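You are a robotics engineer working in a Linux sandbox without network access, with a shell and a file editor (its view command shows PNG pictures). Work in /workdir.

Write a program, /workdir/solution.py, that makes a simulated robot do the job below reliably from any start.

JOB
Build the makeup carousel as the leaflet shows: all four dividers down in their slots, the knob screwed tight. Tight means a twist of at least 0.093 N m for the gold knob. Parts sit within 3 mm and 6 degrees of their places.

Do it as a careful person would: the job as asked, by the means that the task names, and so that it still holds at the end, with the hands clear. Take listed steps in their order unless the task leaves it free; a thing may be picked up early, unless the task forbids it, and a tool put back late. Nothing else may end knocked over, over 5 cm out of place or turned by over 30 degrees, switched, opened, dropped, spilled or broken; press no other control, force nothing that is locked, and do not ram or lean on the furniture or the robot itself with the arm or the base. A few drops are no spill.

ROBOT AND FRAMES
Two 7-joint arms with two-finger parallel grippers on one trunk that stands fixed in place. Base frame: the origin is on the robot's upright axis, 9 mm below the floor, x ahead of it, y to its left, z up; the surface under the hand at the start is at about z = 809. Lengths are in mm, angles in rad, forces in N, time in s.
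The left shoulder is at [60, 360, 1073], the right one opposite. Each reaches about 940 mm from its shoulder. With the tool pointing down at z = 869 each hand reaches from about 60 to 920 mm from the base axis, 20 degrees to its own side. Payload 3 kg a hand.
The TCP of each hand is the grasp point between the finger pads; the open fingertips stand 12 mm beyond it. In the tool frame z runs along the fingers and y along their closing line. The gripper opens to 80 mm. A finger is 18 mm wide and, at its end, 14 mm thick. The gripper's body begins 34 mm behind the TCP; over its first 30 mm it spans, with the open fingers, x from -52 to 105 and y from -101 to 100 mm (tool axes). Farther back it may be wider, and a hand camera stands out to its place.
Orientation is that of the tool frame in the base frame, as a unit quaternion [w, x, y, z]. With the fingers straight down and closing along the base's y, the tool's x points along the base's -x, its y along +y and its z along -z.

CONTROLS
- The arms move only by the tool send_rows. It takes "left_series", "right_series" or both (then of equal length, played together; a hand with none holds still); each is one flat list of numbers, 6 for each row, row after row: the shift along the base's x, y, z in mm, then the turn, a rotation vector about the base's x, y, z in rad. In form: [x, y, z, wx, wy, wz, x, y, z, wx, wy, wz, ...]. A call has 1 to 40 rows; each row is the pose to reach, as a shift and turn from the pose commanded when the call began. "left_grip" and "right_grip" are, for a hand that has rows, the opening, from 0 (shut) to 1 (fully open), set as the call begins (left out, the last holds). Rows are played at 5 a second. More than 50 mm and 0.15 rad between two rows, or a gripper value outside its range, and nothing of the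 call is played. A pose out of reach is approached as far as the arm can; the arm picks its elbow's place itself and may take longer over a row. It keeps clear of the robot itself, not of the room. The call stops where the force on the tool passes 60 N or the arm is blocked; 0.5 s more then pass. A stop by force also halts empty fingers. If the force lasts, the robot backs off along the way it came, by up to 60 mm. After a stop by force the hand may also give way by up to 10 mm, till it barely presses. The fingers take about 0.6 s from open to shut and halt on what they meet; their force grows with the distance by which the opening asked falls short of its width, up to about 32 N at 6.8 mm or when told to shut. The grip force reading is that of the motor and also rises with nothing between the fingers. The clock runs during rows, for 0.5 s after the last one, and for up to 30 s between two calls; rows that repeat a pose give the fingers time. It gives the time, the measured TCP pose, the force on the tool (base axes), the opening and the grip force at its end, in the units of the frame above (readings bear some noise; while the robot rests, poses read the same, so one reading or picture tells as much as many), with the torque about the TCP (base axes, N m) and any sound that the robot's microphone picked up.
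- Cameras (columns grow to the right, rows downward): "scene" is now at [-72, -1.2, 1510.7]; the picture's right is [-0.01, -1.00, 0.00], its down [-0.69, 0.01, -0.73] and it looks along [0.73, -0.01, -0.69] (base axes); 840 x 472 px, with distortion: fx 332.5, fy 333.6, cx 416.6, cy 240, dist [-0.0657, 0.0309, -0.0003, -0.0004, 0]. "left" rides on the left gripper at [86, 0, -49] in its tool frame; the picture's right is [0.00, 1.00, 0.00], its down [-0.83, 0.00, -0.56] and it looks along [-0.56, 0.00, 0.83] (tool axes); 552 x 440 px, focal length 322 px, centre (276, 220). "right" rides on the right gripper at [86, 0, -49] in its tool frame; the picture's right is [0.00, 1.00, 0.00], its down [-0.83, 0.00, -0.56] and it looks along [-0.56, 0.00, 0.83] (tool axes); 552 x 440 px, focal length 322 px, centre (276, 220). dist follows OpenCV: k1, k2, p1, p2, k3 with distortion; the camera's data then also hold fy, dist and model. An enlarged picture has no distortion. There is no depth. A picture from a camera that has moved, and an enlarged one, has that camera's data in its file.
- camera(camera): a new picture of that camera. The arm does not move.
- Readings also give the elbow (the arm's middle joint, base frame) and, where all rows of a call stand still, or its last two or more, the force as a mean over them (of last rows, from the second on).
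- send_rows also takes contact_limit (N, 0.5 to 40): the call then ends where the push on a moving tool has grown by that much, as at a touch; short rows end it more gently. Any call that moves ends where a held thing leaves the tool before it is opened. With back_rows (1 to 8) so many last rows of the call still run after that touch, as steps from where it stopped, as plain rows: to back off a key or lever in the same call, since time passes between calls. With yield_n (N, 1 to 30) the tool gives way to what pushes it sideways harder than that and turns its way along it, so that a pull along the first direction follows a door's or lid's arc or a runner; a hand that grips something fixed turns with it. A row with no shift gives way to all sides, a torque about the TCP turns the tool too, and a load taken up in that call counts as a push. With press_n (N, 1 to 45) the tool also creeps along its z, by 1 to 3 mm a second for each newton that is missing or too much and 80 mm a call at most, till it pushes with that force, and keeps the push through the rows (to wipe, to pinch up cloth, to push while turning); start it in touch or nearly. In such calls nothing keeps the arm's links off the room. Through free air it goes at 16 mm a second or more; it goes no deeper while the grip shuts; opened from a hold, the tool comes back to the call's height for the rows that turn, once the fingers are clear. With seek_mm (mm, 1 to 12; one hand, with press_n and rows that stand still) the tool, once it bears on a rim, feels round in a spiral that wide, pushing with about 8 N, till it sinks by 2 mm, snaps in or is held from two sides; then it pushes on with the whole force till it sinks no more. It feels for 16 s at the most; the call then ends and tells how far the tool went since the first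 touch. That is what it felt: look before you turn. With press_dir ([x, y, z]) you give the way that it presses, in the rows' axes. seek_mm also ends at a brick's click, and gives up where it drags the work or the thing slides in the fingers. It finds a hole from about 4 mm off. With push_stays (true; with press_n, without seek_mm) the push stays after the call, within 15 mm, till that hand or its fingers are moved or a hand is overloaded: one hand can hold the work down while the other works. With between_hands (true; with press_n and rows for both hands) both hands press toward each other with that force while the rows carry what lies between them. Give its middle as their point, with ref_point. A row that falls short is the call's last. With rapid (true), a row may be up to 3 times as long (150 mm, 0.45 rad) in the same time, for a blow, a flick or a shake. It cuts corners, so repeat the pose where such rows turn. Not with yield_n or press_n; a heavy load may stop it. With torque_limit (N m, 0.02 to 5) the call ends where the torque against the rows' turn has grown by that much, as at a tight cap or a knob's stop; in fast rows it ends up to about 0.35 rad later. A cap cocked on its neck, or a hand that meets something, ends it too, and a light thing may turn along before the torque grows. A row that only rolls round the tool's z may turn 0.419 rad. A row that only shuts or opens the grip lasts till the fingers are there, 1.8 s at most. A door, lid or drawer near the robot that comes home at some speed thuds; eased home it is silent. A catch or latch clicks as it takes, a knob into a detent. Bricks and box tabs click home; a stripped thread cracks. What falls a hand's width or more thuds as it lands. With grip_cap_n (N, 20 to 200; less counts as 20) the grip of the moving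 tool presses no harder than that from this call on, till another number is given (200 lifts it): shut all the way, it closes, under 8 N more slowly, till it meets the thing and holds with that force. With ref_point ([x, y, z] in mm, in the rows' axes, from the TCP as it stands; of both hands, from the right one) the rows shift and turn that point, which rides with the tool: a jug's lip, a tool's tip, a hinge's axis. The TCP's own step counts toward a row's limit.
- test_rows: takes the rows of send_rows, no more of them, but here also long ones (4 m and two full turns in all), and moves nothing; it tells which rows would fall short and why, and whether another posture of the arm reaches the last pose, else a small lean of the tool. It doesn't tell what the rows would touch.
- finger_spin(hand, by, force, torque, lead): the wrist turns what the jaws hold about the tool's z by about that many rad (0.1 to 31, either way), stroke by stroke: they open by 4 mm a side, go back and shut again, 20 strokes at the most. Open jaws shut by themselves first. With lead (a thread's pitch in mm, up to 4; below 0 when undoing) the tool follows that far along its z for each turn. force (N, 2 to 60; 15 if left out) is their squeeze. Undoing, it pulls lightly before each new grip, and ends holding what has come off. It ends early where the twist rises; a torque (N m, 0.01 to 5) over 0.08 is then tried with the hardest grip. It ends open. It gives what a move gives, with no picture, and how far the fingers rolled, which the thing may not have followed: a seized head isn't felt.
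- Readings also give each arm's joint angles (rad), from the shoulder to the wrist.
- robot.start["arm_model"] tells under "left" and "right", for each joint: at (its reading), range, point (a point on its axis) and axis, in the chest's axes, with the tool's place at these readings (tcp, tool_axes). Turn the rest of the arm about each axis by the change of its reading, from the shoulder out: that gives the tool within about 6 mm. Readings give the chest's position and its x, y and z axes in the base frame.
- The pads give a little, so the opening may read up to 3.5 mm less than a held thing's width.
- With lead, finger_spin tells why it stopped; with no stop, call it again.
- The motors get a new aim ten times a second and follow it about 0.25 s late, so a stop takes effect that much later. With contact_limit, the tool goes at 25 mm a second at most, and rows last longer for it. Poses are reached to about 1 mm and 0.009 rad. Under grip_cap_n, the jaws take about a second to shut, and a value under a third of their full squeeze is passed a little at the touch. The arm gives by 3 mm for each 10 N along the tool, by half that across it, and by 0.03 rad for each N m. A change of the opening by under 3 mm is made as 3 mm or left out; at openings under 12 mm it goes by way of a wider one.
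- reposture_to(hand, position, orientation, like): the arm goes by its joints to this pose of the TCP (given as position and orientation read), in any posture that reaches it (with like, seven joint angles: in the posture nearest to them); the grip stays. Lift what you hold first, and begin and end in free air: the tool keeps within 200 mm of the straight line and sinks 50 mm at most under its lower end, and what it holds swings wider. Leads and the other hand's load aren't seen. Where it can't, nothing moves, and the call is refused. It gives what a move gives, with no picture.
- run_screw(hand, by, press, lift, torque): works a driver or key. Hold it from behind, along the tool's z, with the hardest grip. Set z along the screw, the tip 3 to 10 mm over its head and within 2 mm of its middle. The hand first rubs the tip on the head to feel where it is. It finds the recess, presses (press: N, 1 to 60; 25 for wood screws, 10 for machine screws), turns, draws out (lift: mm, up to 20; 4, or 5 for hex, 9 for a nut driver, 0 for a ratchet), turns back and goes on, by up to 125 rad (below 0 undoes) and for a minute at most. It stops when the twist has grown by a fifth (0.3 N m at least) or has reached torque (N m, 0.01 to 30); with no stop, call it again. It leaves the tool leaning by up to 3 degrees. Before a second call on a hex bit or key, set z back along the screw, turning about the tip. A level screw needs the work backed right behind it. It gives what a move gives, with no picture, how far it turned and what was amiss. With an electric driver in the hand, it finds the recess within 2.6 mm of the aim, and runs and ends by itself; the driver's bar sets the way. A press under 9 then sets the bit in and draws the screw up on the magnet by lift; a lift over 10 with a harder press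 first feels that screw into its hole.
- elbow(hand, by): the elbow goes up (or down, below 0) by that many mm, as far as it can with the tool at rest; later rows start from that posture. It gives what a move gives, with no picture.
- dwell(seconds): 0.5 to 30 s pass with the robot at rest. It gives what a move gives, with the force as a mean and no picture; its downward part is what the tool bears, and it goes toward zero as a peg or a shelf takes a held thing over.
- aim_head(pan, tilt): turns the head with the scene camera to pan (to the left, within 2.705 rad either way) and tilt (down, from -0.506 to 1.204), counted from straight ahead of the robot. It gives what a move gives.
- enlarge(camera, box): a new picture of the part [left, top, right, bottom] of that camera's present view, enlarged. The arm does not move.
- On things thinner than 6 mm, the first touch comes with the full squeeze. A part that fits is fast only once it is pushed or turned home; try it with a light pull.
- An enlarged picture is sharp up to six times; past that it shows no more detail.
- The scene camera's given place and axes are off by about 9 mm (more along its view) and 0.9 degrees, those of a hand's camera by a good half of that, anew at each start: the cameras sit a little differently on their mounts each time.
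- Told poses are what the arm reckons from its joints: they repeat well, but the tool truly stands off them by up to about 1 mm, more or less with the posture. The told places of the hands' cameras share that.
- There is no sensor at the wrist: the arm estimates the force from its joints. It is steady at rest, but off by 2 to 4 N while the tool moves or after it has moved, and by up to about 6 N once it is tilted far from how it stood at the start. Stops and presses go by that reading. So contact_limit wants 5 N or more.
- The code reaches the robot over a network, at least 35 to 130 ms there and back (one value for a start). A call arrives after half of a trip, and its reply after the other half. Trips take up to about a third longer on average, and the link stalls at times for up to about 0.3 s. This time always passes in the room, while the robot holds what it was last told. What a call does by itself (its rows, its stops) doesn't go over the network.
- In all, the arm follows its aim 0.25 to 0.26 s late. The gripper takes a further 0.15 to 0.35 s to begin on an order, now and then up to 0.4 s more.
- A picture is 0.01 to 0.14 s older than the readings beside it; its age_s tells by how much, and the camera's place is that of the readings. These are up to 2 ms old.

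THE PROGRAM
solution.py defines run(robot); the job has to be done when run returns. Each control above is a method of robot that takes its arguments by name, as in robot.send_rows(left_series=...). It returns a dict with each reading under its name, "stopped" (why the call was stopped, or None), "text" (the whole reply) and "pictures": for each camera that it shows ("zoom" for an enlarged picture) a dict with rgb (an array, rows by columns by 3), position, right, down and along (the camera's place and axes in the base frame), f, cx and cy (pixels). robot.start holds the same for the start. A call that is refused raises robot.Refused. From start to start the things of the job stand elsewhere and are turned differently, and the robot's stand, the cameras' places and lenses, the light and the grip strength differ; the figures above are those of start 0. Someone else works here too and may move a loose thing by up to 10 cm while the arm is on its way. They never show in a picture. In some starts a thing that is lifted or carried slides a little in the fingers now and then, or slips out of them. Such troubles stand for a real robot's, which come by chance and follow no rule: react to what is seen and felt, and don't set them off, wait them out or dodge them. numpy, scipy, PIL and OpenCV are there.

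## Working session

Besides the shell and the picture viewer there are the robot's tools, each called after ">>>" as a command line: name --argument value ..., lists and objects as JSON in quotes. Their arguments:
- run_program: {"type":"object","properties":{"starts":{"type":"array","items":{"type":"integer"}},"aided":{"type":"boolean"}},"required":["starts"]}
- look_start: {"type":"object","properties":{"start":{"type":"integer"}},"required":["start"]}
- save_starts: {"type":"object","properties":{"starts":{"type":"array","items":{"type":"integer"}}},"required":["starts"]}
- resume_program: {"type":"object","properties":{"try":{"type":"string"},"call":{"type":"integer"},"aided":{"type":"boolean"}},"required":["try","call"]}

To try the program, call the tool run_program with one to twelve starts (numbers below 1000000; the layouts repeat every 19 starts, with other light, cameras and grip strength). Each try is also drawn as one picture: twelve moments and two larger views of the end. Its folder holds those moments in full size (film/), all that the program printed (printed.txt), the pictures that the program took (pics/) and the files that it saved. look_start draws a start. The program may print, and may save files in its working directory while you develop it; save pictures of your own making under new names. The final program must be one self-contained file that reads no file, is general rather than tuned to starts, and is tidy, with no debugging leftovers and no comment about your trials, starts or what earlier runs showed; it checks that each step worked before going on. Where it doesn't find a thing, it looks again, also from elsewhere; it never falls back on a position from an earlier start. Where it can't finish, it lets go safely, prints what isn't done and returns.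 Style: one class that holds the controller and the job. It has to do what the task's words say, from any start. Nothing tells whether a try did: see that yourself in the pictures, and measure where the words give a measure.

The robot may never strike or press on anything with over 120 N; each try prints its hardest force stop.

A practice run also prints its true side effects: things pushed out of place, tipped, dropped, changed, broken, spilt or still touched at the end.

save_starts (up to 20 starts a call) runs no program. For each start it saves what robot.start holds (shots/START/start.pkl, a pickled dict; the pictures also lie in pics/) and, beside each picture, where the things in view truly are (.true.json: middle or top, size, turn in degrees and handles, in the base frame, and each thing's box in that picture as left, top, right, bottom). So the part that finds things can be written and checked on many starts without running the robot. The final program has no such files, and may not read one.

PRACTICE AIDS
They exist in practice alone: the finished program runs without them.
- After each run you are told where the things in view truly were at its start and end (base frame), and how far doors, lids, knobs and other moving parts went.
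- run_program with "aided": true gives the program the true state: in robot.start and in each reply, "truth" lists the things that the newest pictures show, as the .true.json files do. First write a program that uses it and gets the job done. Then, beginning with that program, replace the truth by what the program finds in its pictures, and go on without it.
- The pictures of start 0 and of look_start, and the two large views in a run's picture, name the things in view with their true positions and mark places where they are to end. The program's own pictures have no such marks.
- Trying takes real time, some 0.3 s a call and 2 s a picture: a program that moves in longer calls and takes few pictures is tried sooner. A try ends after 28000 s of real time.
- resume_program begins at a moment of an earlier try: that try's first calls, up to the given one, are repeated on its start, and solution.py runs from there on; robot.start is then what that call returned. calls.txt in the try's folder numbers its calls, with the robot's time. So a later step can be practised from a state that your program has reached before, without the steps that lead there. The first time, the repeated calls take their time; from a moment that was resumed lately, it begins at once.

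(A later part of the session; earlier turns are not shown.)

```bash
cd /workdir; cat dev/p1_head.py
```

```text
"""Builds the makeup carousel: bearing, large tray, four dividers, spacer, small tray, plate, knob.

Lengths are in mm, angles in rad, poses are 4 x 4 matrices. A part's frame has its origin in the
middle of its underside and z up. The kit's shapes are given at nominal size; its true size and all
places are measured by fitting the shapes' edges to the pictures.
"""
import contextlib
import itertools
from types import SimpleNamespace

import cv2
import numpy as np
from scipy.optimize import least_squares
from scipy.spatial import cKDTree
from scipy.spatial.distance import cdist
from scipy.spatial.transform import Rotation

PI = np.pi
SIDE = {"left": 1, "right": -1}
OTHER = {"left": "right", "right": "left"}

# Round parts: half of the cross-section as (radius, height), and the circles that show as edges.
PROFILE = {
    "foot": [(0, 0), (57.5, 0), (57.5, 9.7), (54.5, 12.6), (6.6, 12.6), (6.6, 150.4), (4.7, 152.3),
             (3.7, 152.3), (3.7, 162.5), (2.8, 163.6), (0, 163.6)],
    "bearing": [(7.2, 0), (23.1, 0), (23.1, 8.2), (22.2, 8.8), (8.7, 8.8), (7.2, 7.3)],
    "large tray": [(7.2, 0), (76.6, 0), (76.6, 26.4), (73.2, 26.4), (73.2, 3), (13.4, 3), (13.4, 46.7),
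                   (12.7, 47.4), (8, 47.4), (7.2, 46.7)],
    "spacer": [(7.2, 0), (11.5, 0), (11.5, 38.4), (8.7, 38.6), (7.2, 37.1)],
    "small tray": [(7.2, 0), (53.8, 0), (53.8, 19.1), (50.2, 19.1), (50.2, 3), (13.4, 3), (13.4, 26.4),
                   (12.7, 27.1), (8, 27.1), (7.2, 26.4)],
    "plate": [(7.2, 0), (49.8, 0), (49.8, 3.6), (13.4, 3.8), (13.4, 15.1), (8, 15.4), (7.2, 14.5)],
    "knob": [(4, 0), (10.5, 0), (10.5, 15.4), (15.4, 15.4), (15.4, 26.8), (10.5, 30.7), (0, 30.7),
             (0, 12), (4, 12)],
}
CIRCLES = {
    "foot": [(57.5, 9.7), (57.5, 0.5), (2.8, 163.6)],
    "bearing": [(23.1, 8.2), (23.1, 5.3), (7.2, 7.3)],
    "large tray": [(76.6, 26.4), (73.2, 26), (76.6, 0.5), (13.4, 46.7), (7.2, 46.7)],
    "spacer": [(11.5, 38.4), (7.2, 37.1), (11.5, 0.2), (7.2, 0.2)],
    "small tray": [(53.8, 19.1), (50.2, 18.8), (53.8, 0.5), (13.4, 26.4), (7.2, 26.4)],
    "plate": [(49.8, 3.6), (49.8, 0.3), (13.4, 15.1), (7.2, 14.5)],
    "knob": [(15.4, 26.8), (10.5, 30.7), (15.4, 15.4), (10.5, 0.2), (4, 0.2)],
}
COLOUR = {"foot": "white", "bearing": "grey", "large tray": "white", "spacer": "gold", "small tray": "white",
          "plate": "pink", "knob": "gold", "divider": "pink", "corners": "pink", "board": "slate"}
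SLATE = (89, 80, 80)
ORDER = ["foot", "bearing", "large tray", *["divider"] * 4, "spacer", "small tray", "plate", "knob"]
# Height of each part's underside over the foot's underside in the finished carousel.
SEAT = {"bearing": 12.6, "large tray": 21.4, "divider": 25.5, "spacer": 69.2, "small tray": 107.9,
        "plate": 135.0, "knob": 152.3}
DIVIDER = [(-28, 0), (28, 0), (29, 2), (29, 36), (24, 44), (-24, 44), (-29, 36), (-29, 2)]  # x, z
HEIGHT = {kind: max(z for _, z in outline) for kind, outline in {**PROFILE, "divider": DIVIDER}.items()}
SLOT_RADIUS = 43.3
# Angles by which the parts that can fall over are tipped on a level top, and anywhere else.
RESTING = {"divider": (0, PI / 2), "spacer": (0, PI / 2), "knob": (0, 1.26, PI / 2, PI)}
TUMBLED = {"divider": (np.linspace(0, 1.4, 7), np.linspace(0, PI, 15)), "spacer": (np.linspace(0, PI / 2, 8),),
           "knob": (np.linspace(0, PI, 15),)}
# Where round parts are held: the pads' lowest level, their middle, their highest level, and the width.
HOLDS = {"bearing": [(0.5, 5, 60, 46.2)], "large tray": [(38.4, 44, 99, 26.8)], "small tray": [(6, 21, 60, 26.8)],
         "plate": [(4.8, 11, 60, 26.8)], "spacer": [(0, 30, 60, 23), (-9, 8, 60, 23)],
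         "knob": [(0, 22, 60, 30.8), (-30, 7, 14.4, 21)]}
# Parts that go far down the rod are held at a lean, so that the rod passes beside the palm.
LEAN = {"bearing": -0.72, "large tray": -0.72, "spacer": -0.72}
PITCH = 1.25  # of the knob's thread
TORQUES = (0.15, 0.13, 0.11)  # N m, all over what counts as tight; the lower ones in case the foot turns along
TOLERANCE, ATTEMPTS = 2.6, 20
SEARCH_SIDES = ((-0.2, 1.2), (0.4, 1.7), (-0.6, 0.7))  # angles of view in each round of the search for a lost part
LIKELY, SURE = 0.6, 0.68  # scores of a match between a shape and pictures

# The board in its own frame, whose origin is the middle of its top, and the room that is kept clear
# behind it. Boxes are (x from, x to, y from, y to, z from, z to).
BOARD = (112, 410.5, 7.5)  # half depth, half length, thickness
STANDS = [(-57.5 + 46 * i, 335) for i in range(4)]
RAILS = [(x + side - 3.5, x + side + 3.5, y - 24, y + 24, 0, 11) for x, y in STANDS for side in (-5.3, 5.3)]
KEEP_CLEAR = [(150, 215, -335, -255, 0, 95), (150, 185, 245, 315, 0, 80), (160, 240, -560, -335, 0, 30),
              (280, 280, -760, 760, 0, 350)]
LEAFLET = ((112, 215, 0), (305, 215, 270))  # lower and upper left corner

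# The hand in its tool frame.
HAND_BOXES = [(-15, 15, -98, 98, -44, -34), (-21, 21, -104, 104, -100, -44), (-52, -29, -20, 20, -80, -37),
              (76, 106, -13, 13, -72, -38), (62, 78, -7, 7, -78, -60), (48, 62, -7, 7, -84, -67),
              (21, 48, -7, 7, -96, -73), (-40, 40, -40, 40, -150, -100), (-50, 50, -50, 50, -270, -150)]
FINGER_BOXES = [(-8.7, 8.7, 0, 14.3, -5.5, 12.4), (-10, 10, 8.5, 21, -19, -5.5), (-11, 11, 12, 27, -34, -19)]
FINGER_EDGES = [((6.4, 41, 11.4), (6.4, 52, 11.4)), ((8.75, 49.5, -5), (8.75, 49.5, 8.5)),
                ((8.75, 54.3, -5), (8.75, 54.3, 8.5)), ((8, 48.5, -5.5), (-8, 48.5, -5.5)),
                ((-8.6, 40.5, -5.5), (-8.6, 47.5, -5.5)), ((-8.7, 40, -5), (-8.7, 40, 0.5))]
SHOULDER = (60, 360, 1073)
ARM_AHEAD = [0.1, 0.1, -0.15, 1.8, 0.0, 1.2, -0.7]  # joint angles with the elbow up and the fingers down
ARM_LENGTH, ARM_RADIUS, WRIST_OFFSET, WRIST_BACK = 711, 62, 88, 207


class CarouselBuilder:
    """The controller of the arms and cameras, and the job."""

    def __init__(self, robot):
        self.robot = robot
        self.state = dict(robot.start)
        self.scale = 1.0
        self.shapes = {kind: self.make_shape(kind) for kind in [*COLOUR, "ribs", "fingers"]}
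        self.camera_error = {camera: np.eye(4) for camera in ("left", "right", "scene")}
        self.tint = {camera: self.hues(np.array(SLATE)) for camera in self.camera_error}
        self.mount = {}
        self.board, *self.parts = [SimpleNamespace(kind=kind, pose=np.eye(4), seen=False, fitted=False, hand=None,
                                                   grip=None, width=0, tried=[], misses=0) for kind in ["board", *ORDER]]
        self.foot, self.tray, self.dividers = self.parts[0], self.parts[2], self.parts[3:7]
        self.fixtures = np.zeros((0, 3))
        self.held = None
        self.rest_joints = {}
        self.tight = False

    # ---------------------------------------------------------------- geometry

    @staticmethod
    def shift(x=0.0, y=0.0, z=0.0):
        pose = np.eye(4)
        pose[:3, 3] = x, y, z
        return pose

    @staticmethod
    def turn(x=0.0, y=0.0, z=0.0):
        pose = np.eye(4)
        pose[:3, :3] = cv2.Rodrigues(np.array([x, y, z], float))[0]
        return pose

    @staticmethod
    def rotvec(pose):
        return Rotation.from_matrix(pose[:3, :3]).as_rotvec()

    @staticmethod
    def outward(pose, points):
        """Points given in a pose's frame, in the frame that the pose is given in."""
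        return np.asarray(points) @ pose[:3, :3].T + pose[:3, 3]

    @staticmethod
    def inward(pose, points):
        return (np.asarray(points) - pose[:3, 3]) @ pose[:3, :3]

    @staticmethod
    def unit(vectors):
        return vectors / (np.linalg.norm(vectors, axis=-1, keepdims=True) + 1e-12)

    @staticmethod
    def wrap(angle, period=2 * PI):
        return (angle + period / 2) % period - period / 2

    @staticmethod
    def grid(*axes):
        return np.stack(np.meshgrid(*axes, indexing="ij"), -1).reshape(-1, len(axes)).astype(float)

    @staticmethod
    def around(count):
        return np.arange(count) * 2 * PI / count

    def swing(self, axis):
        """The least turn that takes straight up to this axis."""
        sideways = np.array([-axis[1], axis[0] + 1e-9, 0])
        return self.turn(*self.unit(sideways) * np.arccos(np.clip(axis[2], -1, 1)))

    def yaw(self, pose):
        level = self.swing(pose[:3, 2]).T @ pose
        return np.arctan2(level[1, 0], level[0, 0])

    def tool(self, yaw=0.0, lean=0.0):
        """Fingers down, the camera looking toward yaw; a lean above 0 lowers the camera's side."""
        return self.turn(z=yaw) @ self.turn(y=PI - lean)

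    def apart(self, a, b):
        """Distance and angle between two poses."""
        return np.linalg.norm(a[:3, 3] - b[:3, 3]), np.linalg.norm(self.rotvec(a[:3, :3].T @ b[:3, :3]))

    # ---------------------------------------------------------------- shapes

    def along_lines(self, lines, spacing):
        """Points with their tangents, as rows of six numbers."""
        rows = [np.zeros((0, 6))]
        for a, b in np.array(lines, float).reshape(-1, 2, 3):
            count = max(1, round(np.linalg.norm(b - a) / spacing))
            points = a + np.outer((np.arange(count) + 0.5) / count, b - a)
            rows.append(np.c_[points, np.tile(self.unit(b - a), (count, 1))])
        return np.vstack(rows)

    def along_circle(self, radius, z):
        angle = self.around(int(14 + 0.8 * radius))
        cos, sin = np.cos(angle), np.sin(angle)
        return np.c_[radius * cos, radius * sin, z + 0 * cos, -sin, cos, 0 * cos]

    def revolved(self, rings):
        return np.array([(r * np.cos(a), r * np.sin(a), z) for r, z, *_ in rings for a in self.around(int(4 + 1.4 * r))])

    @staticmethod
    def board_outline():
        x, y, _ = BOARD
        return [((side, -y, 0), (side, y, 0)) for side in (-x, x)] + [((-x, end, 0), (x, end, 0)) for end in (-y, y)]

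    def rib_boxes(self):
        return [np.sort(self.outward(self.turn(z=angle), [(near, y - 1.2, 0), (far, y + 1.2, top)]), 0).T.ravel()
                for angle in self.around(4) for y in (-3.45, 3.45) for near, far, top in ((66.8, 74, 26), (12, 18.4, 37))]

    def make_shape(self, kind):
        """A thing's sharp edges, its round walls, points on its skin and on its end faces, and what it fills."""
        shape = SimpleNamespace(walls=[], skin=np.zeros((0, 3)), ends=None, section=None, boxes=[])
        if kind in PROFILE:
            profile = np.array(PROFILE[kind])
            sides = list(zip(profile, np.roll(profile, -1, 0)))
            shape.edges = np.vstack([self.along_circle(*circle) for circle in CIRCLES[kind]])
            shape.walls = [(a[0], a[1], b[1]) for a, b in sides if a[0] == b[0] and b[1] > a[1] + 5]
            rings = self.along_lines([((*a, 0), (*b, 0)) for a, b in sides if a[0] + b[0] > 0], 4)
            shape.skin, shape.ends = self.revolved(rings), self.revolved(rings[abs(rings[:, 4]) < 0.9])
            section = cv2.fillPoly(np.zeros((700, 340), np.uint8), [np.rint(profile * 4 + (0, 4)).astype(np.int32)], 1)
            shape.section = cv2.erode(section, np.ones((5, 5), np.uint8)) > 0
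            shape.boxes = self.rib_boxes() if kind == "large tray" else []
        elif kind == "divider":
            corners = list(zip(DIVIDER, DIVIDER[1:] + DIVIDER[:1]))
            rims = self.along_lines([((a[0], y, a[1]), (b[0], y, b[1])) for a, b in corners for y in (-1.3, 1.3)], 2.5)
            across = self.along_lines([((x, -0.9, z), (x, 0.9, z)) for x, z in DIVIDER[2:]], 0.6)
            faces = self.grid(np.linspace(-25, 25, 17), (-1.3, 1.3), np.linspace(3, 40, 13))
            shape.edges, shape.skin = np.vstack([rims, across]), np.vstack([faces, rims[::2, :3]])
            shape.boxes = [(-28.7, 28.7, -1.1, 1.1, 0.3, 36), (-24, 24, -1.1, 1.1, 36, 43.7)]
        elif kind == "corners":
            lines = np.array([[(x, y, z) for x, z in line] for y in (-1.3, 1.3)
                              for line in (((28.5, 37), (24.5, 43)), ((29, 1), (29, 5)), ((25.5, 0), (28, 0)))])
            spots = np.array([(x, y, z) for y in (-1.3, 1.3) for x, z in ((27.5, 2.5), (26.5, 1.5), (24.5, 39))])
            shape.edges = self.along_lines([lines, lines * (-1, 1, 1)], 1)
            shape.skin, shape.boxes = np.vstack([spots, spots * (-1, 1, 1)]), self.make_shape("divider").boxes
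        elif kind == "ribs":
            lines = [line for end, root, top in ((66.5, 73, 25.5), (18.7, 13.4, 36.5)) for y in (-4.9, -2, 2, 4.9)
                     for line in (((end, y, 6), (end, y, top)), ((end, y, top), (root, y, top)))]
            shape.edges = np.vstack([self.along_lines(self.outward(self.turn(z=a), lines), 2) for a in self.around(4)])
            shape.section, shape.boxes = self.make_shape("large tray").section, self.rib_boxes()
        elif kind == "board":
            x, y, _ = BOARD
            outline = self.board_outline()
            shape.edges = np.vstack([self.along_lines(outline[:2], 24), self.along_lines(outline[2:], 9)])
            shape.skin = self.grid((12 - x, -60, x - 12), np.linspace(12 - y, y - 12, 16), [0])
            shape.boxes = RAILS
        else:
            shape.edges = self.along_lines([FINGER_EDGES, np.multiply(FINGER_EDGES, (1, -1, 1))], 1.5)
        return shape

    def size(self, kind):
        return 1.0 if kind == "fingers" else self.scale

    def skin(self, kind, pose):
        return self.outward(pose, self.shapes[kind].skin * self.scale)

    def middle(self, kind, pose):
        return self.outward(pose, (0, 0, HEIGHT.get(kind, 0) * self.scale / 2))

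    def flip(self, kind):
        """The change of pose that stands a part on its head."""
        return self.shift(z=HEIGHT[kind] * self.scale) @ self.turn(x=PI)

    def radius(self, kind):
        """Radius of a ball round a thing's middle that holds it."""
        outline = np.array(PROFILE.get(kind, DIVIDER if kind == "divider" else [(BOARD[1], 0)]))
        return np.hypot(outline[:, 0], outline[:, 1] - outline[:, 1].max() / 2).max() * self.scale

    def box_points(self, boxes, spacing):
        return np.vstack([self.grid(*[np.linspace(a, b, 1 + int(np.ceil((b - a) / spacing)))
                                      for a, b in np.reshape(box, (3, 2))]) for box in boxes])

    @staticmethod
    def box_distance(boxes, points):
        """Distance from each point to the nearest box; below 0 inside."""
        nearest = np.full(points.shape[:-1], np.inf)
        for box in np.asarray(boxes, float):
            beyond = np.maximum(box[::2] - points, points - box[1::2])
            inside = np.minimum(beyond.max(-1), 0)
            nearest = np.minimum(nearest, np.linalg.norm(np.maximum(beyond, 0), axis=-1) + inside)
        return nearest

    @staticmethod
    def boxes_hide(boxes, points, eye):
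        boxes = np.array(boxes, float).reshape(-1, 1, 3, 2)
        crossings = np.sort((boxes - points[..., None]) / (eye - points + 1e-9)[..., None], -1)
        housing = 1 - 45 / np.linalg.norm(eye - points, axis=1)
        return (np.maximum(crossings[..., 0].max(-1), 0) < np.minimum(crossings[..., 1].min(-1), housing)).any(0)

    def balls_hide(self, centres, radius, points, eye):
        rays, centres = self.unit(points - eye), np.reshape(centres, (-1, 1, 3)) - eye
        depths = np.clip((rays * centres).sum(2), 0, np.linalg.norm(points - eye, axis=1))
        return (np.linalg.norm(rays * depths[..., None] - centres, axis=2) < radius).any(0)

    def hides(self, kind, points, eye):
        """Which points a shape hides from an eye; all in the shape's own frame."""
        shape = self.shapes[kind]
        hidden = self.boxes_hide(shape.boxes, points, eye)
        if shape.section is not None:
            rays = points[:, None] + self.unit(eye - points)[:, None] * np.r_[1:8, 8:190:2.5][:, None]
            rows = np.clip(rays[..., 2] * 4 + 4.5, 0, 699).astype(int)
            columns = np.clip(np.hypot(rays[..., 0], rays[..., 1]) * 4 + 0.5, 0, 339).astype(int)
            hidden |= shape.section[rows, columns].any(1)
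        return hidden

    @staticmethod
    def finger_boxes(opening):
        boxes = np.add(FINGER_BOXES, (0, 0, opening / 2, opening / 2, 0, 0))
        return np.vstack([boxes, boxes[:, [0, 1, 3, 2, 4, 5]] * (1, 1, -1, -1, 1, 1)])

    def covered(self, points, picture, cover):
        """Which points lie behind the arms or the given things in a picture."""
        eye = picture.pose[:3, 3]
        hidden = self.balls_hide(picture.arms, ARM_RADIUS, points, eye)
        for pose, opening in picture.hands.values():
            boxes = [*HAND_BOXES, *self.finger_boxes(opening)]
            hidden |= self.boxes_hide(boxes, self.inward(pose, points), self.inward(pose, eye))
        for thing in cover:
            pose = picture.hands[thing.hand][0] @ thing.grip if thing.hand else thing.pose
            behind = self.balls_hide(self.middle(thing.kind, pose), self.radius(thing.kind), points, eye) & ~hidden
            if behind.any():
                hidden[behind] = self.hides(thing.kind, self.inward(pose, points[behind]) / self.scale,
                                            self.inward(pose, eye) / self.scale)
        return hidden

    def appearance(self, kind, pose, picture, cover=None):
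        """Edge points, their tangents and skin points that a picture should show of a thing at a pose."""
        shape, size = self.shapes[kind], self.size(kind)
        eye = self.inward(pose, picture.pose[:3, 3]) / size
        bearing, off_axis = np.arctan2(eye[1], eye[0]), np.hypot(eye[0], eye[1])
        flanks = [[(r * np.cos(a), r * np.sin(a), z) for z in heights] for r, *heights in shape.walls
                  if off_axis > 1.3 * r for a in bearing + np.arccos(r / off_axis) * np.array([-1, 1])]
        edges = np.vstack([shape.edges, self.along_lines(flanks, 3)])
        skin = shape.ends if kind in PROFILE and off_axis < 0.55 * abs(eye[2]) else shape.skin
        local = np.vstack([edges[:, :3], skin[::1 + len(skin) // 70]])
        points = self.outward(pose, local * size)
        shown = ~self.hides(kind, local, eye)
        if cover is not None:
            shown &= ~self.covered(points, picture, cover)
        count = len(edges)
        return points[:count][shown[:count]], edges[shown[:count], 3:] @ pose[:3, :3].T, points[count:][shown[count:]]
```

```bash
cd /workdir; cat dev/p2_see.py
```

```text
    # ---------------------------------------------------------------- pictures

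    def picture(self, camera, data):
        told = self.shift(*data["position"])
        told[:3, :3] = Rotation.from_matrix(np.c_[data["right"], data["down"], data["along"]]).as_matrix()
        hands = {hand: (self.pose(hand), self.opening(hand)) for hand in SIDE}
        if camera in self.mount:
            hands[camera] = (told @ np.linalg.inv(self.mount[camera]), self.opening(camera))
        return SimpleNamespace(camera=camera, rgb=np.asarray(data["rgb"], np.uint8), f=data["f"], told=told,
                               centre=np.array([data["cx"], data["cy"]]), pose=told @ self.camera_error[camera],
                               hands=hands, arms=[self.arm_balls(hand) for hand in SIDE], cache={})

    def seen_from(self, camera, point):
        """A point in the present frame of a camera."""
        lens = self.robot.start["pictures"][camera]
        pose = self.picture(camera, lens).told if camera == "scene" else self.pose(camera) @ self.mount[camera]
        return self.inward(pose @ self.camera_error[camera], point)

    def look(self, camera, point, radius):
        """An enlarged picture of a ball round a point."""
        lens, local = self.robot.start["pictures"][camera], self.seen_from(camera, point)
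        depth = max(local[2], 30)
        flat = local[:2] / depth
        k1, k2 = lens.get("dist", (0, 0))[:2]
        centre = flat * (1 + k1 * (flat @ flat) + k2 * (flat @ flat) ** 2) * lens["f"] + (lens["cx"], lens["cy"])
        whole = np.array(lens["rgb"].shape[1::-1])
        half = whole * np.clip(lens["f"] * radius / depth * np.hypot(1, flat[1]) / whole[1], 1 / 12, 1 / 2)
        centre = np.clip(centre, half, whole - half)
        box = [int(round(edge)) for edge in (*(centre - half), *(centre + half))]
        if half[1] > 0.46 * whole[1] and camera != "scene":
            return self.picture(camera, self.robot.camera(camera=camera)["pictures"][camera])
        return self.picture(camera, self.robot.enlarge(camera=camera, box=box)["pictures"]["zoom"])

    def look_all(self, point, radius):
        """Pictures of a ball round a point from the head and from each hand that has it in view."""
        views = {hand: self.seen_from(hand, point) for hand in SIDE}
        hands = [hand for hand, (x, y, z) in views.items() if abs(x) < 0.85 * z and abs(y) < 0.68 * z]
        return [self.look(camera, point, radius) for camera in ["scene", *hands]]

    def painted_over(self, picture, outlines):
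        """A copy of a picture with the hull of each set of points in the board's colour."""
        rgb = picture.rgb.copy()
        for points in outlines:
            cv2.fillConvexPoly(rgb, cv2.convexHull(self.project(picture, points).clip(-9e3, 9e3).astype(np.int32)), SLATE)
        return SimpleNamespace(**{**vars(picture), "rgb": rgb, "cache": {"cast": self.cast(picture)}})

    def project(self, picture, points):
        local = self.inward(picture.pose, points)
        return local[..., :2] / np.maximum(local[..., 2:], 1) * picture.f + picture.centre - 0.5

    def normals(self, picture, points, tangents):
        along = self.unit(self.project(picture, points + 0.1 * tangents) - self.project(picture, points))
        return along[:, ::-1] * (1, -1)

    def pixel_size(self, picture, point):
        return max(self.inward(picture.pose, point)[2], 50) / picture.f

    @staticmethod
    def tones(picture, blur):
        """The picture, blurred, on a scale that makes edges in the shade count too."""
        return cv2.GaussianBlur(np.log(picture.rgb.astype(np.float32) + 30), (0, 0), blur)

    @staticmethod
    def hues(rgb):
        """How warm, how cold and how light pixels are."""
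        red, green, blue = np.moveaxis(np.log(rgb.astype(np.float32) + 6), -1, 0)
        return np.stack([red - green, blue - green, green], -1)

    def board_hues(self, picture):
        """The hues of the bare board in a picture."""
        eye, pixels = picture.pose[:3, 3], self.grid(*[range(8, size, 18) for size in picture.rgb.shape[1::-1]])
        rays = np.c_[pixels - picture.centre, np.full(len(pixels), picture.f)] @ picture.pose[:3, :3].T
        points = eye + rays * (self.board.pose[2, 3] - eye[2]) / np.minimum(rays[:, 2:], -1)
        inside = (abs(self.inward(self.board.pose, points)[:, :2]) < 0.95 * np.array(BOARD[:2])).all(1)
        columns, rows = pixels[inside & ~self.covered(points, picture, self.others())].astype(int).T
        return self.hues(cv2.blur(picture.rgb, (5, 5))[rows, columns])

    def cast(self, picture):
        """The board's hue in a picture; it varies with the view about what is usual for the camera."""
        if "cast" not in picture.cache:
            usual, hues = self.tint[picture.camera], self.board_hues(picture)
            hues = hues[(abs(hues - usual) < (0.22, 0.3, 0.6)).all(1)]
            picture.cache["cast"] = np.median([*hues, *[usual] * 30], 0)
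        return picture.cache["cast"]

    def colour_match(self, picture, rgb, colour):
        """How well pixels go with one of the kit's colours, from 0 to 1, judged against the board's."""
        warm, cold, light = np.moveaxis(self.hues(rgb) - self.cast(picture), -1, 0)
        margins = {"gold": (-cold - 0.26, warm - 0.02), "pink": (warm - 0.12, warm + cold + 0.17),
                   "white": (0.15 - abs(warm), 0.22 - abs(cold + 0.27), light + 1.0),
                   "grey": (0.15 - abs(warm), 0.25 - abs(cold + 0.15), 0.5 - light),
                   "slate": (0.25 - abs(warm), 0.2 - abs(cold), 0.4 - abs(light))}[colour]
        return np.clip(0.5 + np.min(margins, 0) / 0.12, 0, 1).astype(np.float32)

    def evidence(self, picture, kind, point, step):
        """Maps of edges in eight directions, spread by about a step, and of the kind's colour, sharp and blurred."""
        shrink = 0.8 ** max(0, round(np.log(2 * self.pixel_size(picture, point) / step) / np.log(0.8)))
        key = shrink, COLOUR.get(kind, "grey")
        if key not in picture.cache:
            tones, rgb = (cv2.resize(image, None, fx=shrink, fy=shrink, interpolation=cv2.INTER_AREA)
                          for image in (self.tones(picture, 0.8), cv2.blur(picture.rgb, (3, 3))))
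            dx, dy = cv2.Sobel(tones, -1, 1, 0, scale=1 / 8), cv2.Sobel(tones, -1, 0, 1, scale=1 / 8)
            xx, xy, yy = (dx * dx).sum(2), (dx * dy).sum(2), (dy * dy).sum(2)
            power = xx + yy + 1e-9
            strength = np.sqrt(power / (power + 0.03 ** 2 + 8 * np.percentile(power, 40)))
            maps = []
            for angle in self.around(8):
                agreement = ((xx - yy) * float(np.cos(angle)) + 2 * xy * float(np.sin(angle))) / power
                response = strength * np.clip((agreement - 0.55) / 0.35, 0, 1)
                maps.append(0.3 * response + 0.7 * cv2.dilate(response, np.ones((3, 3), np.uint8)))
            colour = self.colour_match(picture, rgb, key[1])
            maps += [colour, cv2.GaussianBlur(colour, (0, 0), 8 * shrink / self.pixel_size(picture, point))]
            picture.cache[key] = np.pad(np.array(maps), ((0, 0), (1, 1), (1, 1)), constant_values=-1e-6)
        return picture.cache[key], shrink

    def sample(self, picture, kind, step, points, layers, offsets):
        """The evidence at the points when moved by each of the offsets; below 0 outside the picture."""
        maps, shrink = self.evidence(picture, kind, points.mean(0), step)
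        local = self.inward(picture.pose, points).T.astype(np.float32)
        x, y, z = local[:, None] + (offsets @ picture.pose[:3, :3]).T.astype(np.float32)[..., None]
        gain = float(picture.f * shrink) / np.maximum(z, 1)
        columns = np.clip(x * gain + float(picture.centre[0] * shrink + 1), 0, maps.shape[2] - 1).astype(np.int32)
        rows = np.clip(y * gain + float(picture.centre[1] * shrink + 1), 0, maps.shape[1] - 1).astype(np.int32)
        return maps.take((np.array(layers, np.int32) * maps.shape[1] + rows) * maps.shape[2] + columns)

    def scores(self, kind, pose, offsets, pictures, step, cover=None):
        """How well the pictures bear out a thing at a pose moved by each of the offsets, from 0 to 1."""
        found, seen = np.zeros((2, 2, len(offsets)))
        expected = np.zeros((2, 1))
        for picture in pictures:
            points, tangents, skin = self.appearance(kind, pose, picture, cover)
            if not len(points):
                continue
            normals = self.normals(picture, points, tangents)
            layers = np.r_[np.rint(np.arctan2(normals[:, 1], normals[:, 0]) * 8 / PI) % 8, np.full(len(skin), 8)]
            values = self.sample(picture, kind, step, np.vstack([points, skin]), layers, offsets)
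            for i, some in enumerate((values[:, :len(points)], values[:, len(points):])):
                found[i] += some.sum(1)
                seen[i] += (some >= 0).sum(1)
                expected[i] += some.shape[1] / len(pictures)
        edges, colour = found / np.maximum(seen, np.maximum(0.6 * expected, [[12], [2]]))
        return edges * (0.25 + 0.75 * np.minimum(colour / 0.85, 1)) if kind in COLOUR else edges

    def score(self, kind, pose, pictures, cover=()):
        """The score of a fitted pose, with some allowance where several cameras have to agree."""
        step = 1.0 if len({picture.camera for picture in pictures}) == 1 else 2.0
        return self.scores(kind, pose, np.zeros((1, 3)), pictures, step, cover)[0]

    def most_coloured(self, kind, point, offsets, pictures, step, most):
        """Those of the offsets that take a point deepest into patches of the kind's colour."""
        values = np.hstack([self.sample(picture, kind, step, point[None], [9], offsets) for picture in pictures])
        depth = values.sum(1) / np.maximum((values >= 0).sum(1), 1)
        return offsets[np.argsort(-depth)[:min(most, (depth > max(0.2, 0.5 * depth.max())).sum())]]

    def search(self, kind, poses, spread, pictures, step, count=1, cover=None, axes=None, most=None):
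        """The best distinct poses within a spread, along the axes of the board or a pose, of the given ones.

        With most, only that many places in each tile of the spread are tried, chosen by their colour.
        """
        axes = (self.board.pose if axes is None else axes)[:3, :3]
        ranges = [np.arange(-(reach // step), reach // step + 1) * step for reach in spread]
        pieces = [np.array_split(values, 1 + len(values) // 40) for values in ranges]
        hits = []
        for tile in itertools.product(*pieces):
            places = self.grid(*tile) @ axes.T
            centre = places.mean(0)
            for pose in poses:
                pose, offsets = self.shift(*centre) @ pose, places - centre
                if most:
                    offsets = self.most_coloured(kind, self.middle(kind, pose), offsets, pictures, step, most)
                if len(offsets):
                    scores = self.scores(kind, pose, offsets, pictures, step, cover)
                    hits.append((scores.max(), self.shift(*offsets[scores.argmax()]) @ pose))
        best = []
        for _, pose in sorted(hits, key=lambda hit: -hit[0]):
            if len(best) < count and all(np.any(np.greater(self.apart(pose, kept), (3 * step, 0.4))) for kept in best):
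                best.append(pose)
        return best

    def edge_errors(self, picture, tones, points, tangents, reach):
        """For each point: the way across its edge, how far that way the picture has the edge, and a weight."""
        pixels, normals = self.project(picture, points), self.normals(picture, points, tangents)
        steps = np.linspace(-reach, reach, 17)
        across = pixels[:, None] + normals[:, None] * steps[:, None]
        sideways = normals[:, None, ::-1] * (-1, 1) * max(1.0, reach / 6)
        strips = sum(cv2.remap(tones, (across + k * sideways).astype(np.float32), None, cv2.INTER_CUBIC,
                               borderMode=cv2.BORDER_REPLICATE) for k in (-1, 0, 1)) / 3
        slope = np.linalg.norm(strips[:, 2:] - strips[:, :-2], axis=2)
        before, here, after = slope[:, :-2], slope[:, 1:-1], slope[:, 2:]
        merit = here / (here + 0.12) * ((here > before) & (here >= after)) * np.exp(-2 * (steps[2:-2] / reach) ** 2)
        best = np.arange(len(points)), merit.argmax(1)
        fine = (after - before)[best] / (2 * (2 * here - before - after)[best] + 1e-6)
        errors = steps[2:-2][best[1]] + np.clip(fine, -0.5, 0.5) * reach / 8
        local = self.inward(picture.pose, points)
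        depth = np.maximum(local[:, 2], 1)
        ways = np.c_[normals, -(normals * local[:, :2]).sum(1) / depth] @ picture.pose[:3, :3].T
        inside = ((pixels > 2) & (pixels < np.array(tones.shape[1::-1]) - 3)).all(1)
        return ways, errors * depth / picture.f, merit[best] * inside

    def fit(self, kind, pose, pictures, freedom, cover=(), frame=None, first=4.0, sizing=0.0):
        """Draws a pose onto the edges in the pictures.

        freedom holds the likely errors along and about the axes of frame (the base's axes at the
        thing if left out), first the widest search for an edge; sizing frees the kit's scale too.
        """
        frame = self.shift(*pose[:3, 3]) if frame is None else frame
        start, start_scale = np.linalg.inv(frame) @ pose, self.scale
        freedom, change = np.r_[freedom, sizing], np.zeros(7)
        for reach in [reach for reach in (16, 8, 4, 2.5, 1.5, 0.9) if reach <= first]:
            grain = [self.pixel_size(picture, pose[:3, 3]) for picture in pictures]
            tones = [self.tones(picture, max(0.7, reach / size / 9)) for picture, size in zip(pictures, grain)]
            for _ in range(2):
                rows = [np.zeros((0, 9))]
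                pivot = self.outward(frame, (change * freedom)[:3])
                for picture, image, size in zip(pictures, tones, grain):
                    points, tangents, _ = self.appearance(kind, pose, picture, cover)
                    if len(points):
                        ways, errors, weights = self.edge_errors(picture, image, points, tangents, max(3, reach / size))
                        weights /= 0.3 ** 2 + size ** 2 + (0.002 * size * picture.f) ** 2
                        rows.append(np.c_[ways @ frame[:3, :3], np.cross(points - pivot, ways) @ frame[:3, :3],
                                          (ways * (points - pose[:3, 3])).sum(1), errors, weights])
                rows = np.vstack(rows)
                slopes, errors, step = rows[:, :7] * freedom, rows[:, 7], np.zeros(7)
                for width in (reach, reach / 2, reach / 4, reach / 4):
                    weighted = slopes.T * rows[:, 8] / (1 + ((errors - slopes @ step) / width) ** 2)
                    step = np.linalg.solve(weighted @ slopes + np.eye(7), weighted @ errors - change)
                change += step
                moved = change * freedom
                pose = frame @ self.shift(*moved[:3]) @ self.turn(*moved[3:6]) @ start
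                self.scale = start_scale * (1 + moved[6])
        return pose

    def best_fit(self, kind, guesses, pictures, freedom, cover=(), trust=0.0, **how):
        """The score and pose of the guess that fits best; the first has a lead, larger by trust over distant ones."""
        poses = [self.fit(kind, guess, pictures, freedom, cover, **how) for guess in guesses]
        fits = [(self.score(kind, pose, pictures, cover), pose) for pose in poses]

        def merit(fit):
            distance, angle = self.apart(fit[1], guesses[0])
            return fit[0] + 0.03 * (fit is fits[0]) - trust * min((distance + 30 * angle) / 18, 1)

        return max(fits, key=merit, default=(0.0, None))

    def fit_ribs(self, pose, pictures, cover):
        """Turns a pose of the large tray about its axis till the ribs of its slots fit."""
        poses = [pose @ self.turn(z=angle) for angle in np.linspace(-PI / 4, PI / 4, 120, endpoint=False)]
        scores = [self.scores("ribs", turned, np.zeros((1, 3)), pictures, 0.5, cover)[0] for turned in poses]
        pose = poses[np.argmax(np.roll(scores, 1) + 2 * np.array(scores) + np.roll(scores, -1))]
        return self.fit("ribs", pose, pictures, (0, 0, 0, 0, 0, 0.01), cover, pose, first=0.9)

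    # ---------------------------------------------------------------- calibration

    def gaze_point(self):
        """Where the head looks, at about the height of a counter."""
        lens = self.robot.start["pictures"]["scene"]
        eye, along = np.array(lens["position"]), np.array(lens["along"])
        return eye + along * (810 - eye[2]) / along[2]

    def lookout(self, hand, x=410, y=385, z=1135, yaw=0.9, lean=0.5):
        """A pose high over the counter's front, looking inward; the default is where a hand waits."""
        return self.shift(x, SIDE[hand] * y + self.gaze_point()[1] / 2, z) @ self.tool(-SIDE[hand] * yaw, lean)

    def calibration_pictures(self, attempt):
        pictures = [self.picture(hand, self.robot.camera(camera=hand)["pictures"][hand]) for hand in SIDE]
        for view in ((520, 190, 1130, 0.3, 0.25), (580, 300, 1210, 0.6, 0.15), (500, 350, 1090, 0.9, 0.4),
                     (410, 300, 1110, 0.3, 0.25)):
            view = np.add(view, attempt * np.array([15, 30, 10, -0.1, 0]))
            self.follow({hand: [self.lookout(hand, *view)] for hand in SIDE})
            pictures += [self.picture(hand, self.robot.camera(camera=hand)["pictures"][hand]) for hand in SIDE]
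        self.follow({hand: [self.lookout(hand)] for hand in SIDE})
        return pictures + [self.look("scene", self.gaze_point() + (100, y, 30), 190) for y in (-200, 200)]

    def matched_rays(self, pictures):
        """Pairs of pictures, and rays in their cameras' frames, that show the same spot."""
        sift = cv2.SIFT_create(1200, contrastThreshold=0.015, enable_precise_upscale=True)
        features = []
        for picture in pictures:
            grey = cv2.cvtColor(picture.rgb, cv2.COLOR_RGB2GRAY)
            spots, looks = sift.detectAndCompute(grey if picture.camera == "scene" else grey[:320], None)
            flat = (np.array([spot.pt for spot in spots]) + 0.5 - picture.centre) / picture.f
            features.append((self.unit(np.c_[flat, np.ones(len(flat))]), looks))
        pairs, rays = [], []
        for a, b in itertools.combinations(range(len(pictures)), 2):
            for match, second in cv2.BFMatcher().knnMatch(features[a][1], features[b][1], k=2):
                if match.distance < 0.7 * second.distance and not pictures[a].camera == pictures[b].camera == "scene":
                    pairs.append((a, b))
                    rays.append((features[a][0][match.queryIdx], features[b][0][match.trainIdx]))
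        return np.array(pairs), np.array(rays)

    def place_camera(self, hand, pictures):
        """Shifts a hand's camera to where it sees the open fingers as they are."""
        seat = self.mount[hand] @ self.camera_error[hand]
        views = [SimpleNamespace(**{**vars(picture), "pose": seat}) for picture in pictures if picture.camera == hand]
        blend = SimpleNamespace(**{**vars(views[0]), "rgb": np.uint8(np.median([v.rgb for v in views], 0)), "cache": {}})
        guesses = self.search("fingers", [np.eye(4)], (22, 16, 28), [blend], 1.3, axes=np.eye(4))
        _, fingers = self.best_fit("fingers", guesses, views, (5, 5, 5, 0, 0, 0), None, first=2.5)
        self.camera_error[hand] = np.linalg.inv(fingers @ self.mount[hand]) @ seat

    def calibrate(self, pictures):
        """Finds how the three cameras sit on their mounts."""
        for hand in SIDE:
            mount = np.mean([np.linalg.inv(p.hands[hand][0]) @ p.told for p in pictures if p.camera == hand], 0)
            self.mount[hand] = self.shift(*mount[:3, 3]) @ self.turn(*self.rotvec(mount))
            self.place_camera(hand, pictures)
        pairs, rays = self.matched_rays(pictures)
        placed = dict(self.camera_error)

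        def misses(values, kept):
            for hand, angles in zip(SIDE, values[:6].reshape(2, 3) * 0.01):
                about_fingers = np.linalg.inv(self.mount[hand]) @ self.turn(*angles) @ self.mount[hand]
                self.camera_error[hand] = about_fingers @ placed[hand]
            self.camera_error["scene"] = self.shift(*values[6:9] * 10) @ self.turn(*values[9:] * 0.015)
            poses = np.array([p.told @ self.camera_error[p.camera] for p in pictures])[pairs[kept]]
            a, b = np.einsum("nkij,nkj->kni", poses[..., :3, :3], rays[kept])
            baseline = poses[:, 0, :3, 3] - poses[:, 1, :3, 3]
            planes = np.cross(baseline, a), np.cross(baseline, b)
            return np.r_[1000 * (planes[0] * b).sum(1) / np.linalg.norm(np.hstack(planes), axis=1), values]

        values, everything = np.zeros(12), np.ones(len(pairs), bool)
        for limit in (50, 8, 2.5):
            kept = abs(misses(values, everything)[:-12]) < limit
            values = least_squares(misses, values, args=(kept,), loss="soft_l1", f_scale=limit / 8).x
        misses(values, everything)
        for hand in SIDE:
            self.place_camera(hand, pictures)
        for picture in pictures:
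            picture.pose = picture.told @ self.camera_error[picture.camera]
```

```bash
cd /workdir; cat dev/p4_find.py; cat runs/029_start45/calls.txt | tr '\n' ';'
```

```text
    # ---------------------------------------------------------------- finding things

    def viewpoint(self, hand, point, yaw, distance, lean=0.15):
        """The tool pose from which a hand's camera has a point in the middle of its picture."""
        return self.shift(*point) @ self.tool(yaw, lean) @ self.shift(*-self.outward(self.mount[hand], (0, 0, distance)))

    def find_board(self, overview, pictures):
        """Finds the board roughly, and takes its colour as each camera's reference."""
        guesses = [self.shift(*self.gaze_point()) @ self.turn(z=yaw) for yaw in np.linspace(-0.4, 0.4, 33)]
        guesses = self.search("board", guesses, (220, 260, 0), overview, 9, count=4, cover=())
        score, self.board.pose = self.best_fit("board", guesses, pictures, (20, 20, 15, 0, 0, 0.03), first=16)
        if score < 0.35:
            raise RuntimeError("the work board is not to be seen")
        for camera in self.tint:
            self.tint[camera] = np.median(np.vstack([self.board_hues(p) for p in pictures if p.camera == camera]), 0)
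        for picture in pictures:
            picture.cache.clear()

    def gauge(self, pictures, first=4.0):
        """Measures the kit's size and the board's height by the foot and the large tray."""
        scales, start = [], self.scale
        for part in (self.tray, self.foot):
            self.scale = start
            part.pose = self.fit(part.kind, part.pose, pictures, (3, 3, 3, 0, 0, 0), first=first, sizing=0.03)
            part.seen = self.score(part.kind, part.pose, pictures) > LIKELY
            scales += [self.scale] * int(part.seen)
        if not self.foot.seen:
            raise RuntimeError("the foot is not to be seen")
        self.scale = np.mean(scales)
        self.foot.pose = self.fit("foot", self.foot.pose, pictures, (3, 3, 3, 0, 0, 0), first=1.5)
        self.board.pose[2, 3] += self.foot.pose[2, 3] - self.ground(self.foot.pose[:3, 3])

    def leaflet(self):
        lower, upper = np.array(LEAFLET, float)
        edge = np.linspace(lower, upper, 20)
        return self.outward(self.board.pose, np.linspace(edge, edge * (1, -1, 1), 25).reshape(-1, 3))

    def map_fixtures(self):
        rim = self.along_lines(self.board_outline(), 4)[:, :3] - (0, 0, 4)
        fixed = [self.box_points(RAILS, 4) * self.scale, rim * self.scale, self.box_points(KEEP_CLEAR, 18)]
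        self.fixtures = np.vstack([self.outward(self.board.pose, np.vstack(fixed)), self.leaflet()])

    def survey(self, attempt):
        """Calibrates the cameras, then finds the board and the foot."""
        pictures = self.calibration_pictures(attempt)
        self.calibrate(pictures)
        self.rest_joints = {hand: list(self.state[hand + "_joint angles"]) for hand in SIDE}
        pictures = [self.look("scene", self.gaze_point(), 340), *pictures[2:-2]]
        overview = pictures[:1 + 2 * attempt]
        self.find_board(overview, pictures)
        for part in (self.tray, self.foot):
            guesses = self.search(part.kind, [self.board.pose], (160, 480, 0), overview, 5, count=3)
            guesses = [self.search(part.kind, [guess], (20, 12, 16), pictures, 4)[0] for guess in guesses]
            part.pose = self.best_fit(part.kind, guesses, pictures, (8, 8, 8, 0, 0, 0))[1]
        self.gauge(pictures)
        turned = [self.board.pose @ self.turn(z=yaw) for yaw in np.linspace(-0.03, 0.03, 11)]
        guess = self.search("board", turned, (20, 40, 0), pictures, 3)[0]
        self.board.pose = self.fit("board", guess, pictures, (5, 5, 0, 0, 0, 0.01))
        self.map_fixtures()
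        for divider, stand in zip(self.dividers, STANDS):
            divider.pose = self.board.pose @ self.shift(*np.multiply(stand, self.scale)) @ self.turn(z=PI / 2)
            divider.seen = True
        middle = self.outward(self.foot.pose, (0, 0, 70))
        pictures = [self.look("scene", middle, 130)]
        for hand, side in SIDE.items():
            for yaw in (0.3, 1.5):
                self.travel(hand, self.viewpoint(hand, middle, -side * yaw, 260, lean=0.1))
                pictures.append(self.look(hand, middle, 125))
            self.park(hand)
        self.gauge(pictures, first=2.5)
        self.foot.fitted = True

    def possible(self, part, poses):
        """Those of a part's poses that are on the counter, off the fixtures and not another part's."""
        twins = [self.middle(other.kind, other.pose) for other in self.others(part) if other.kind == part.kind]

        def sound(pose):
            middle = self.middle(part.kind, pose)
            return (all(np.linalg.norm(middle - twin) > 12 for twin in twins)
                    and self.skin(part.kind, pose)[:, 2].min() > self.board.pose[2, 3] - BOARD[2] - 5
                    and self.box_distance(KEEP_CLEAR, self.inward(self.board.pose, [middle]))[0] > 8)

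        return list(filter(sound, poses))

    def confirm(self, part, guesses, pictures, freedom, least=LIKELY, **how):
        """Takes the guess that fits best as a part's pose, if it is good enough; tells whether it was."""
        guesses, cover = self.possible(part, guesses), self.others(part)
        score, pose = self.best_fit(part.kind, guesses, pictures, freedom, cover, **how)
        if part.kind == "divider" and score > least - 0.2:
            flipped = pose @ self.flip(part.kind)
            if self.score("corners", flipped, pictures, cover) > self.score("corners", pose, pictures, cover) + 0.08:
                score, pose = self.best_fit(part.kind, [flipped], pictures, freedom, cover, **how)
        if score > least:
            part.pose = pose
        return score > least

    def find_stack(self):
        """Measures where the carousel stands and how its large tray is turned; gives pictures that agree on it."""
        middle, level, anchor = self.outward(self.foot.pose, (0, 0, 100)), (3, 3, 0, 0, 0, 0), self.tray
        pictures, before = self.look_all(middle, 130), anchor.pose if anchor.fitted else self.seats(anchor.kind)[0]
        if not (anchor.fitted or anchor.tried and not anchor.hand and self.confirm(anchor, [before], pictures, level)):
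            anchor, before = self.foot, self.foot.pose
        if not self.confirm(anchor, [anchor.pose], pictures, level):
            guesses = self.search(anchor.kind, [anchor.pose], (140, 140, 0), self.look_all(middle, 230), 3, count=4)
            pictures = self.look_all(middle + (guesses[0] - before)[:3, 3], 130)
            if not self.confirm(anchor, guesses, pictures, level, least=0.5):
                raise RuntimeError("the carousel is not to be seen")
        self.register(anchor, pictures)
        moved = self.shift(*(anchor.pose - before)[:3, 3])
        for part in self.parts:
            if part.fitted and part is not anchor:
                part.pose = moved @ part.pose
        if anchor is self.tray:
            self.turn_tray_to(self.fit_ribs(self.tray.pose, pictures, self.others(self.tray)))
            self.foot.pose = self.fit("foot", self.foot.pose, pictures, (1, 1, 0, 0, 0, 0), self.others(self.foot), first=1.5)
        return pictures

    def register(self, anchor, pictures):
        """Places a part as the loaded hand's camera sees it, and shifts the other cameras till they agree."""
        loaded, cover = self.held.hand if self.held else None, self.others(anchor)
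        for picture in sorted(pictures, key=lambda picture: picture.camera != loaded):
            guesses = [anchor.pose, *self.search(anchor.kind, [anchor.pose], (4, 4, 0), [picture], 0.7, cover=cover)]
            freedom = (1.5, 1.5, 0 if picture.camera == loaded else 1.5, 0, 0, 0)
            score, shown = self.best_fit(anchor.kind, guesses, [picture], freedom, cover, first=1.5)
            if score > LIKELY and picture.camera == loaded:
                anchor.pose = shown
            elif score > LIKELY:
                picture.pose = self.shift(*(anchor.pose - shown)[:3, 3]) @ picture.pose

    def turn_tray_to(self, pose):
        """Notes a new pose of the large tray, and of the dividers that stand in it."""
        change = pose @ np.linalg.inv(self.tray.pose)
        for part in (self.tray, *self.dividers):
            if part.fitted or part is self.tray:
                part.pose = change @ part.pose

    def attitudes(self, kind, tips, rolls=(0,)):
        """Poses of a part about its middle, tipped by each of the angles toward every side."""
        centred = self.shift(*-self.middle(kind, np.eye(4)))
        return [self.turn(z=yaw) @ self.turn(x=tip) @ self.turn(y=roll) @ centred for tip in tips for roll in rolls
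                for yaw in self.around(40 if kind == "divider" else 1 + int(27 * abs(np.sin(tip))))]

    def unexplained(self, part, pictures):
        """The pictures without the known parts of a part's colour."""
        alike = [self.skin(other.kind, other.pose) for other in self.others(part) if COLOUR[other.kind] == COLOUR[part.kind]]
        return [self.painted_over(picture, alike) for picture in pictures]

    def candidates(self, part, pictures):
        """Likely poses of a part at rest on the board or beside it."""
        poses = [self.board.pose @ self.shift(z=-self.skin(part.kind, pose)[:, 2].min()) @ pose
                 for pose in self.attitudes(part.kind, RESTING.get(part.kind, [0]))]
        return self.search(part.kind, poses, (190, 560, 0), self.unexplained(part, pictures), 2.0, count=8,
                           most=500 if len(poses) > 1 else None)

    def take_stock(self):
        """Finds the loose parts anew with the head's camera; gives its pictures."""
        pictures = [self.look("scene", self.outward(self.board.pose, (10, y, 10)), 140) for y in (-350, 0, 340)]
        loose = [part for part in self.parts if not (part.fitted or part.seen and self.on_rod(part))]
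        for part in loose:
            before = part.pose
            part.seen = part.seen and self.confirm(part, [part.pose], pictures, (3, 3, 0, 0, 0, 0.03), least=0.43)
            if self.apart(before, part.pose)[0] < 3:
                part.pose = before
        for part in loose:
            part.seen = part.seen or self.confirm(part, self.candidates(part, pictures), pictures,
                                                  (3, 3, 0, 0.05, 0.05, 0.1), least=SURE)
        return pictures

    def make_out(self, part, likely, spot, views):
        """Finds a part in close views of a spot: in one of the likely poses, or else however it lies."""
        freedom = (4, 4, 4, 0.15, 0.15, 0.15)
        if self.confirm(part, likely, views, freedom, least=0.85):
            return True
        poses = self.attitudes(part.kind, *TUMBLED.get(part.kind, [(0, 0.15, 0.3, 0.45, 0.6)]))
        guesses = self.search(part.kind, [self.shift(*spot) @ pose for pose in poses], (114, 114, 39),
                              self.unexplained(part, views), 3, count=10, most=300 if part.kind in TUMBLED else 5000)
        tip = self.shift(*self.seats("knob")[0][:3, 3])
        guesses += self.search(part.kind, [tip @ pose for pose in poses if part.kind != "divider"], (12, 12, 24), views, 3)
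        return self.confirm(part, guesses + likely, views, freedom, least=SURE)

    def close_views(self, spot, sides):
        """Pictures of a spot from the nearer hand, at these angles and as close as it gets, and from the head."""
        hand, views = self.nearer_hand(spot), []
        for yaw in self.slack_yaw(hand, spot) + SIDE[hand] * np.array(sides):
            with contextlib.suppress(RuntimeError):
                self.travel(hand, self.viewpoint(hand, spot, yaw, 280, lean=0))
            views.append(self.look(hand, spot, 120))
        self.park(hand)
        return [*views, self.look("scene", spot, 110)]

    def hunt(self, part, pictures):
        """Looks for a part from close by: at likely places, on the carousel, then all along the board."""
        likely = self.possible(part, [part.pose, *self.candidates(part, pictures)])[:3]
        spots = [np.r_[self.middle(part.kind, pose)[:2], self.board.pose[2, 3] + 35] for pose in likely]
        spots += [*self.outward(self.foot.pose, [(0, 0, 35), (0, 0, 135)]),
                  *self.outward(self.board.pose, self.grid([20], np.linspace(480, -480, 7), [35]))]
        visited = [np.zeros(3)]
        for spot in spots:
            if cdist([spot], visited).min() < 50:
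                continue
            visited.append(spot)
            views = self.close_views(spot, SEARCH_SIDES[part.misses])
            part.seen = self.make_out(part, likely, spot, views)
            if part.seen:
                for twin in self.parts:
                    twin.seen = twin.seen or twin.kind == part.kind and self.make_out(twin, [twin.pose], spot, views)
                return
        part.misses += 1
        raise RuntimeError("it is not to be seen")

    def sight(self, hand, part):
        """Measures a part with the camera of the hand that is about to take it."""
        kind = part.kind
        pictures = [self.look(camera, self.middle(kind, part.pose), self.radius(kind) + 16)
                    for camera in SIDE if camera in (hand, part.hand)]
        guesses = [part.pose] + [self.search(kind, [part.pose], (15, 15, height), pictures, 1.5, cover=self.others(part))[0]
                                 for height in (0, 9)]
        if not self.confirm(part, guesses, pictures, (4, 4, 4, 0.05, 0.05, 0.05), least=0.55, trust=0.15, first=2.5):
            part.seen = bool(part.hand)
            raise RuntimeError("it is no longer where it was")
        middle = self.middle(kind, part.pose)
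        up = part.pose[:3, :3] @ self.unit(np.rint(0.55 * part.pose[2, :3]))
        level = self.shift(*middle) @ self.swing(up).T @ self.shift(*-middle) @ part.pose
        level[2, 3] += self.ground(middle) - self.skin(kind, level)[:, 2].min()
        if np.all(np.less(self.apart(level, part.pose), (3, 0.05))):
            part.pose = self.fit(kind, level, pictures, (3, 3, 0.3, 0, 0, 0.03), self.others(part), first=1.5)
        if part is self.tray:
            part.pose = self.fit_ribs(part.pose, pictures, ())

    def measure_grip(self, part, pictures):
        """Measures how a part sits in the fingers, between which it may have slid or pivoted."""
        pads, guesses = self.pose(part.hand), [part.pose]
        for angles, count in (([0], 1), (np.linspace(-0.6, 0.6, 17), 3)):
            pivoted = [pads @ self.turn(y=angle) @ part.grip for angle in angles]
            guesses += self.search(part.kind, pivoted, (15, 0, 15), pictures, 1.5, count, cover=(), axes=pads)
        freedom = (2, 0.3, 2, 0.01, 0.04, 0.01)
        if not self.confirm(part, guesses, pictures, freedom, least=0.5, trust=0.15, frame=pads, first=2.5):
            raise RuntimeError("it does not sit well in the fingers")
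        outside = [picture for picture in pictures if picture.camera != part.hand]
        part.pose = self.fit(part.kind, part.pose, outside, (1, 1, 1, 0, 0, 0), self.others(part), first=2.5)
        part.grip = np.linalg.inv(pads) @ part.pose

1 0.1 s camera;2 0.2 s camera;3 2.2 s send_rows;4 2.3 s camera;5 2.4 s camera;6 4.1 s send_rows;7 4.2 s camera;8 4.3 s camera;9 6.1 s send_rows;10 6.2 s camera;11 6.2 s camera;12 8.4 s send_rows;13 8.5 s camera;14 8.6 s camera;15 11.0 s send_rows;16 11.1 s enlarge;17 11.1 s enlarge;18 13.4 s enlarge;19 21.9 s enlarge;20 24.9 s send_rows;21 28.7 s send_rows;22 28.8 s enlarge;23 32.6 s send_rows;24 32.7 s enlarge;25 37.3 s send_rows;26 40.3 s send_rows;27 43.9 s send_rows;28 44.0 s enlarge;29 47.8 s send_rows;30 47.9 s enlarge;31 52.1 s send_rows;32 53.0 s enlarge;33 53.0 s enlarge;34 53.1 s enlarge;35 53.8 s enlarge;36 53.9 s enlarge;37 54.0 s enlarge;
```

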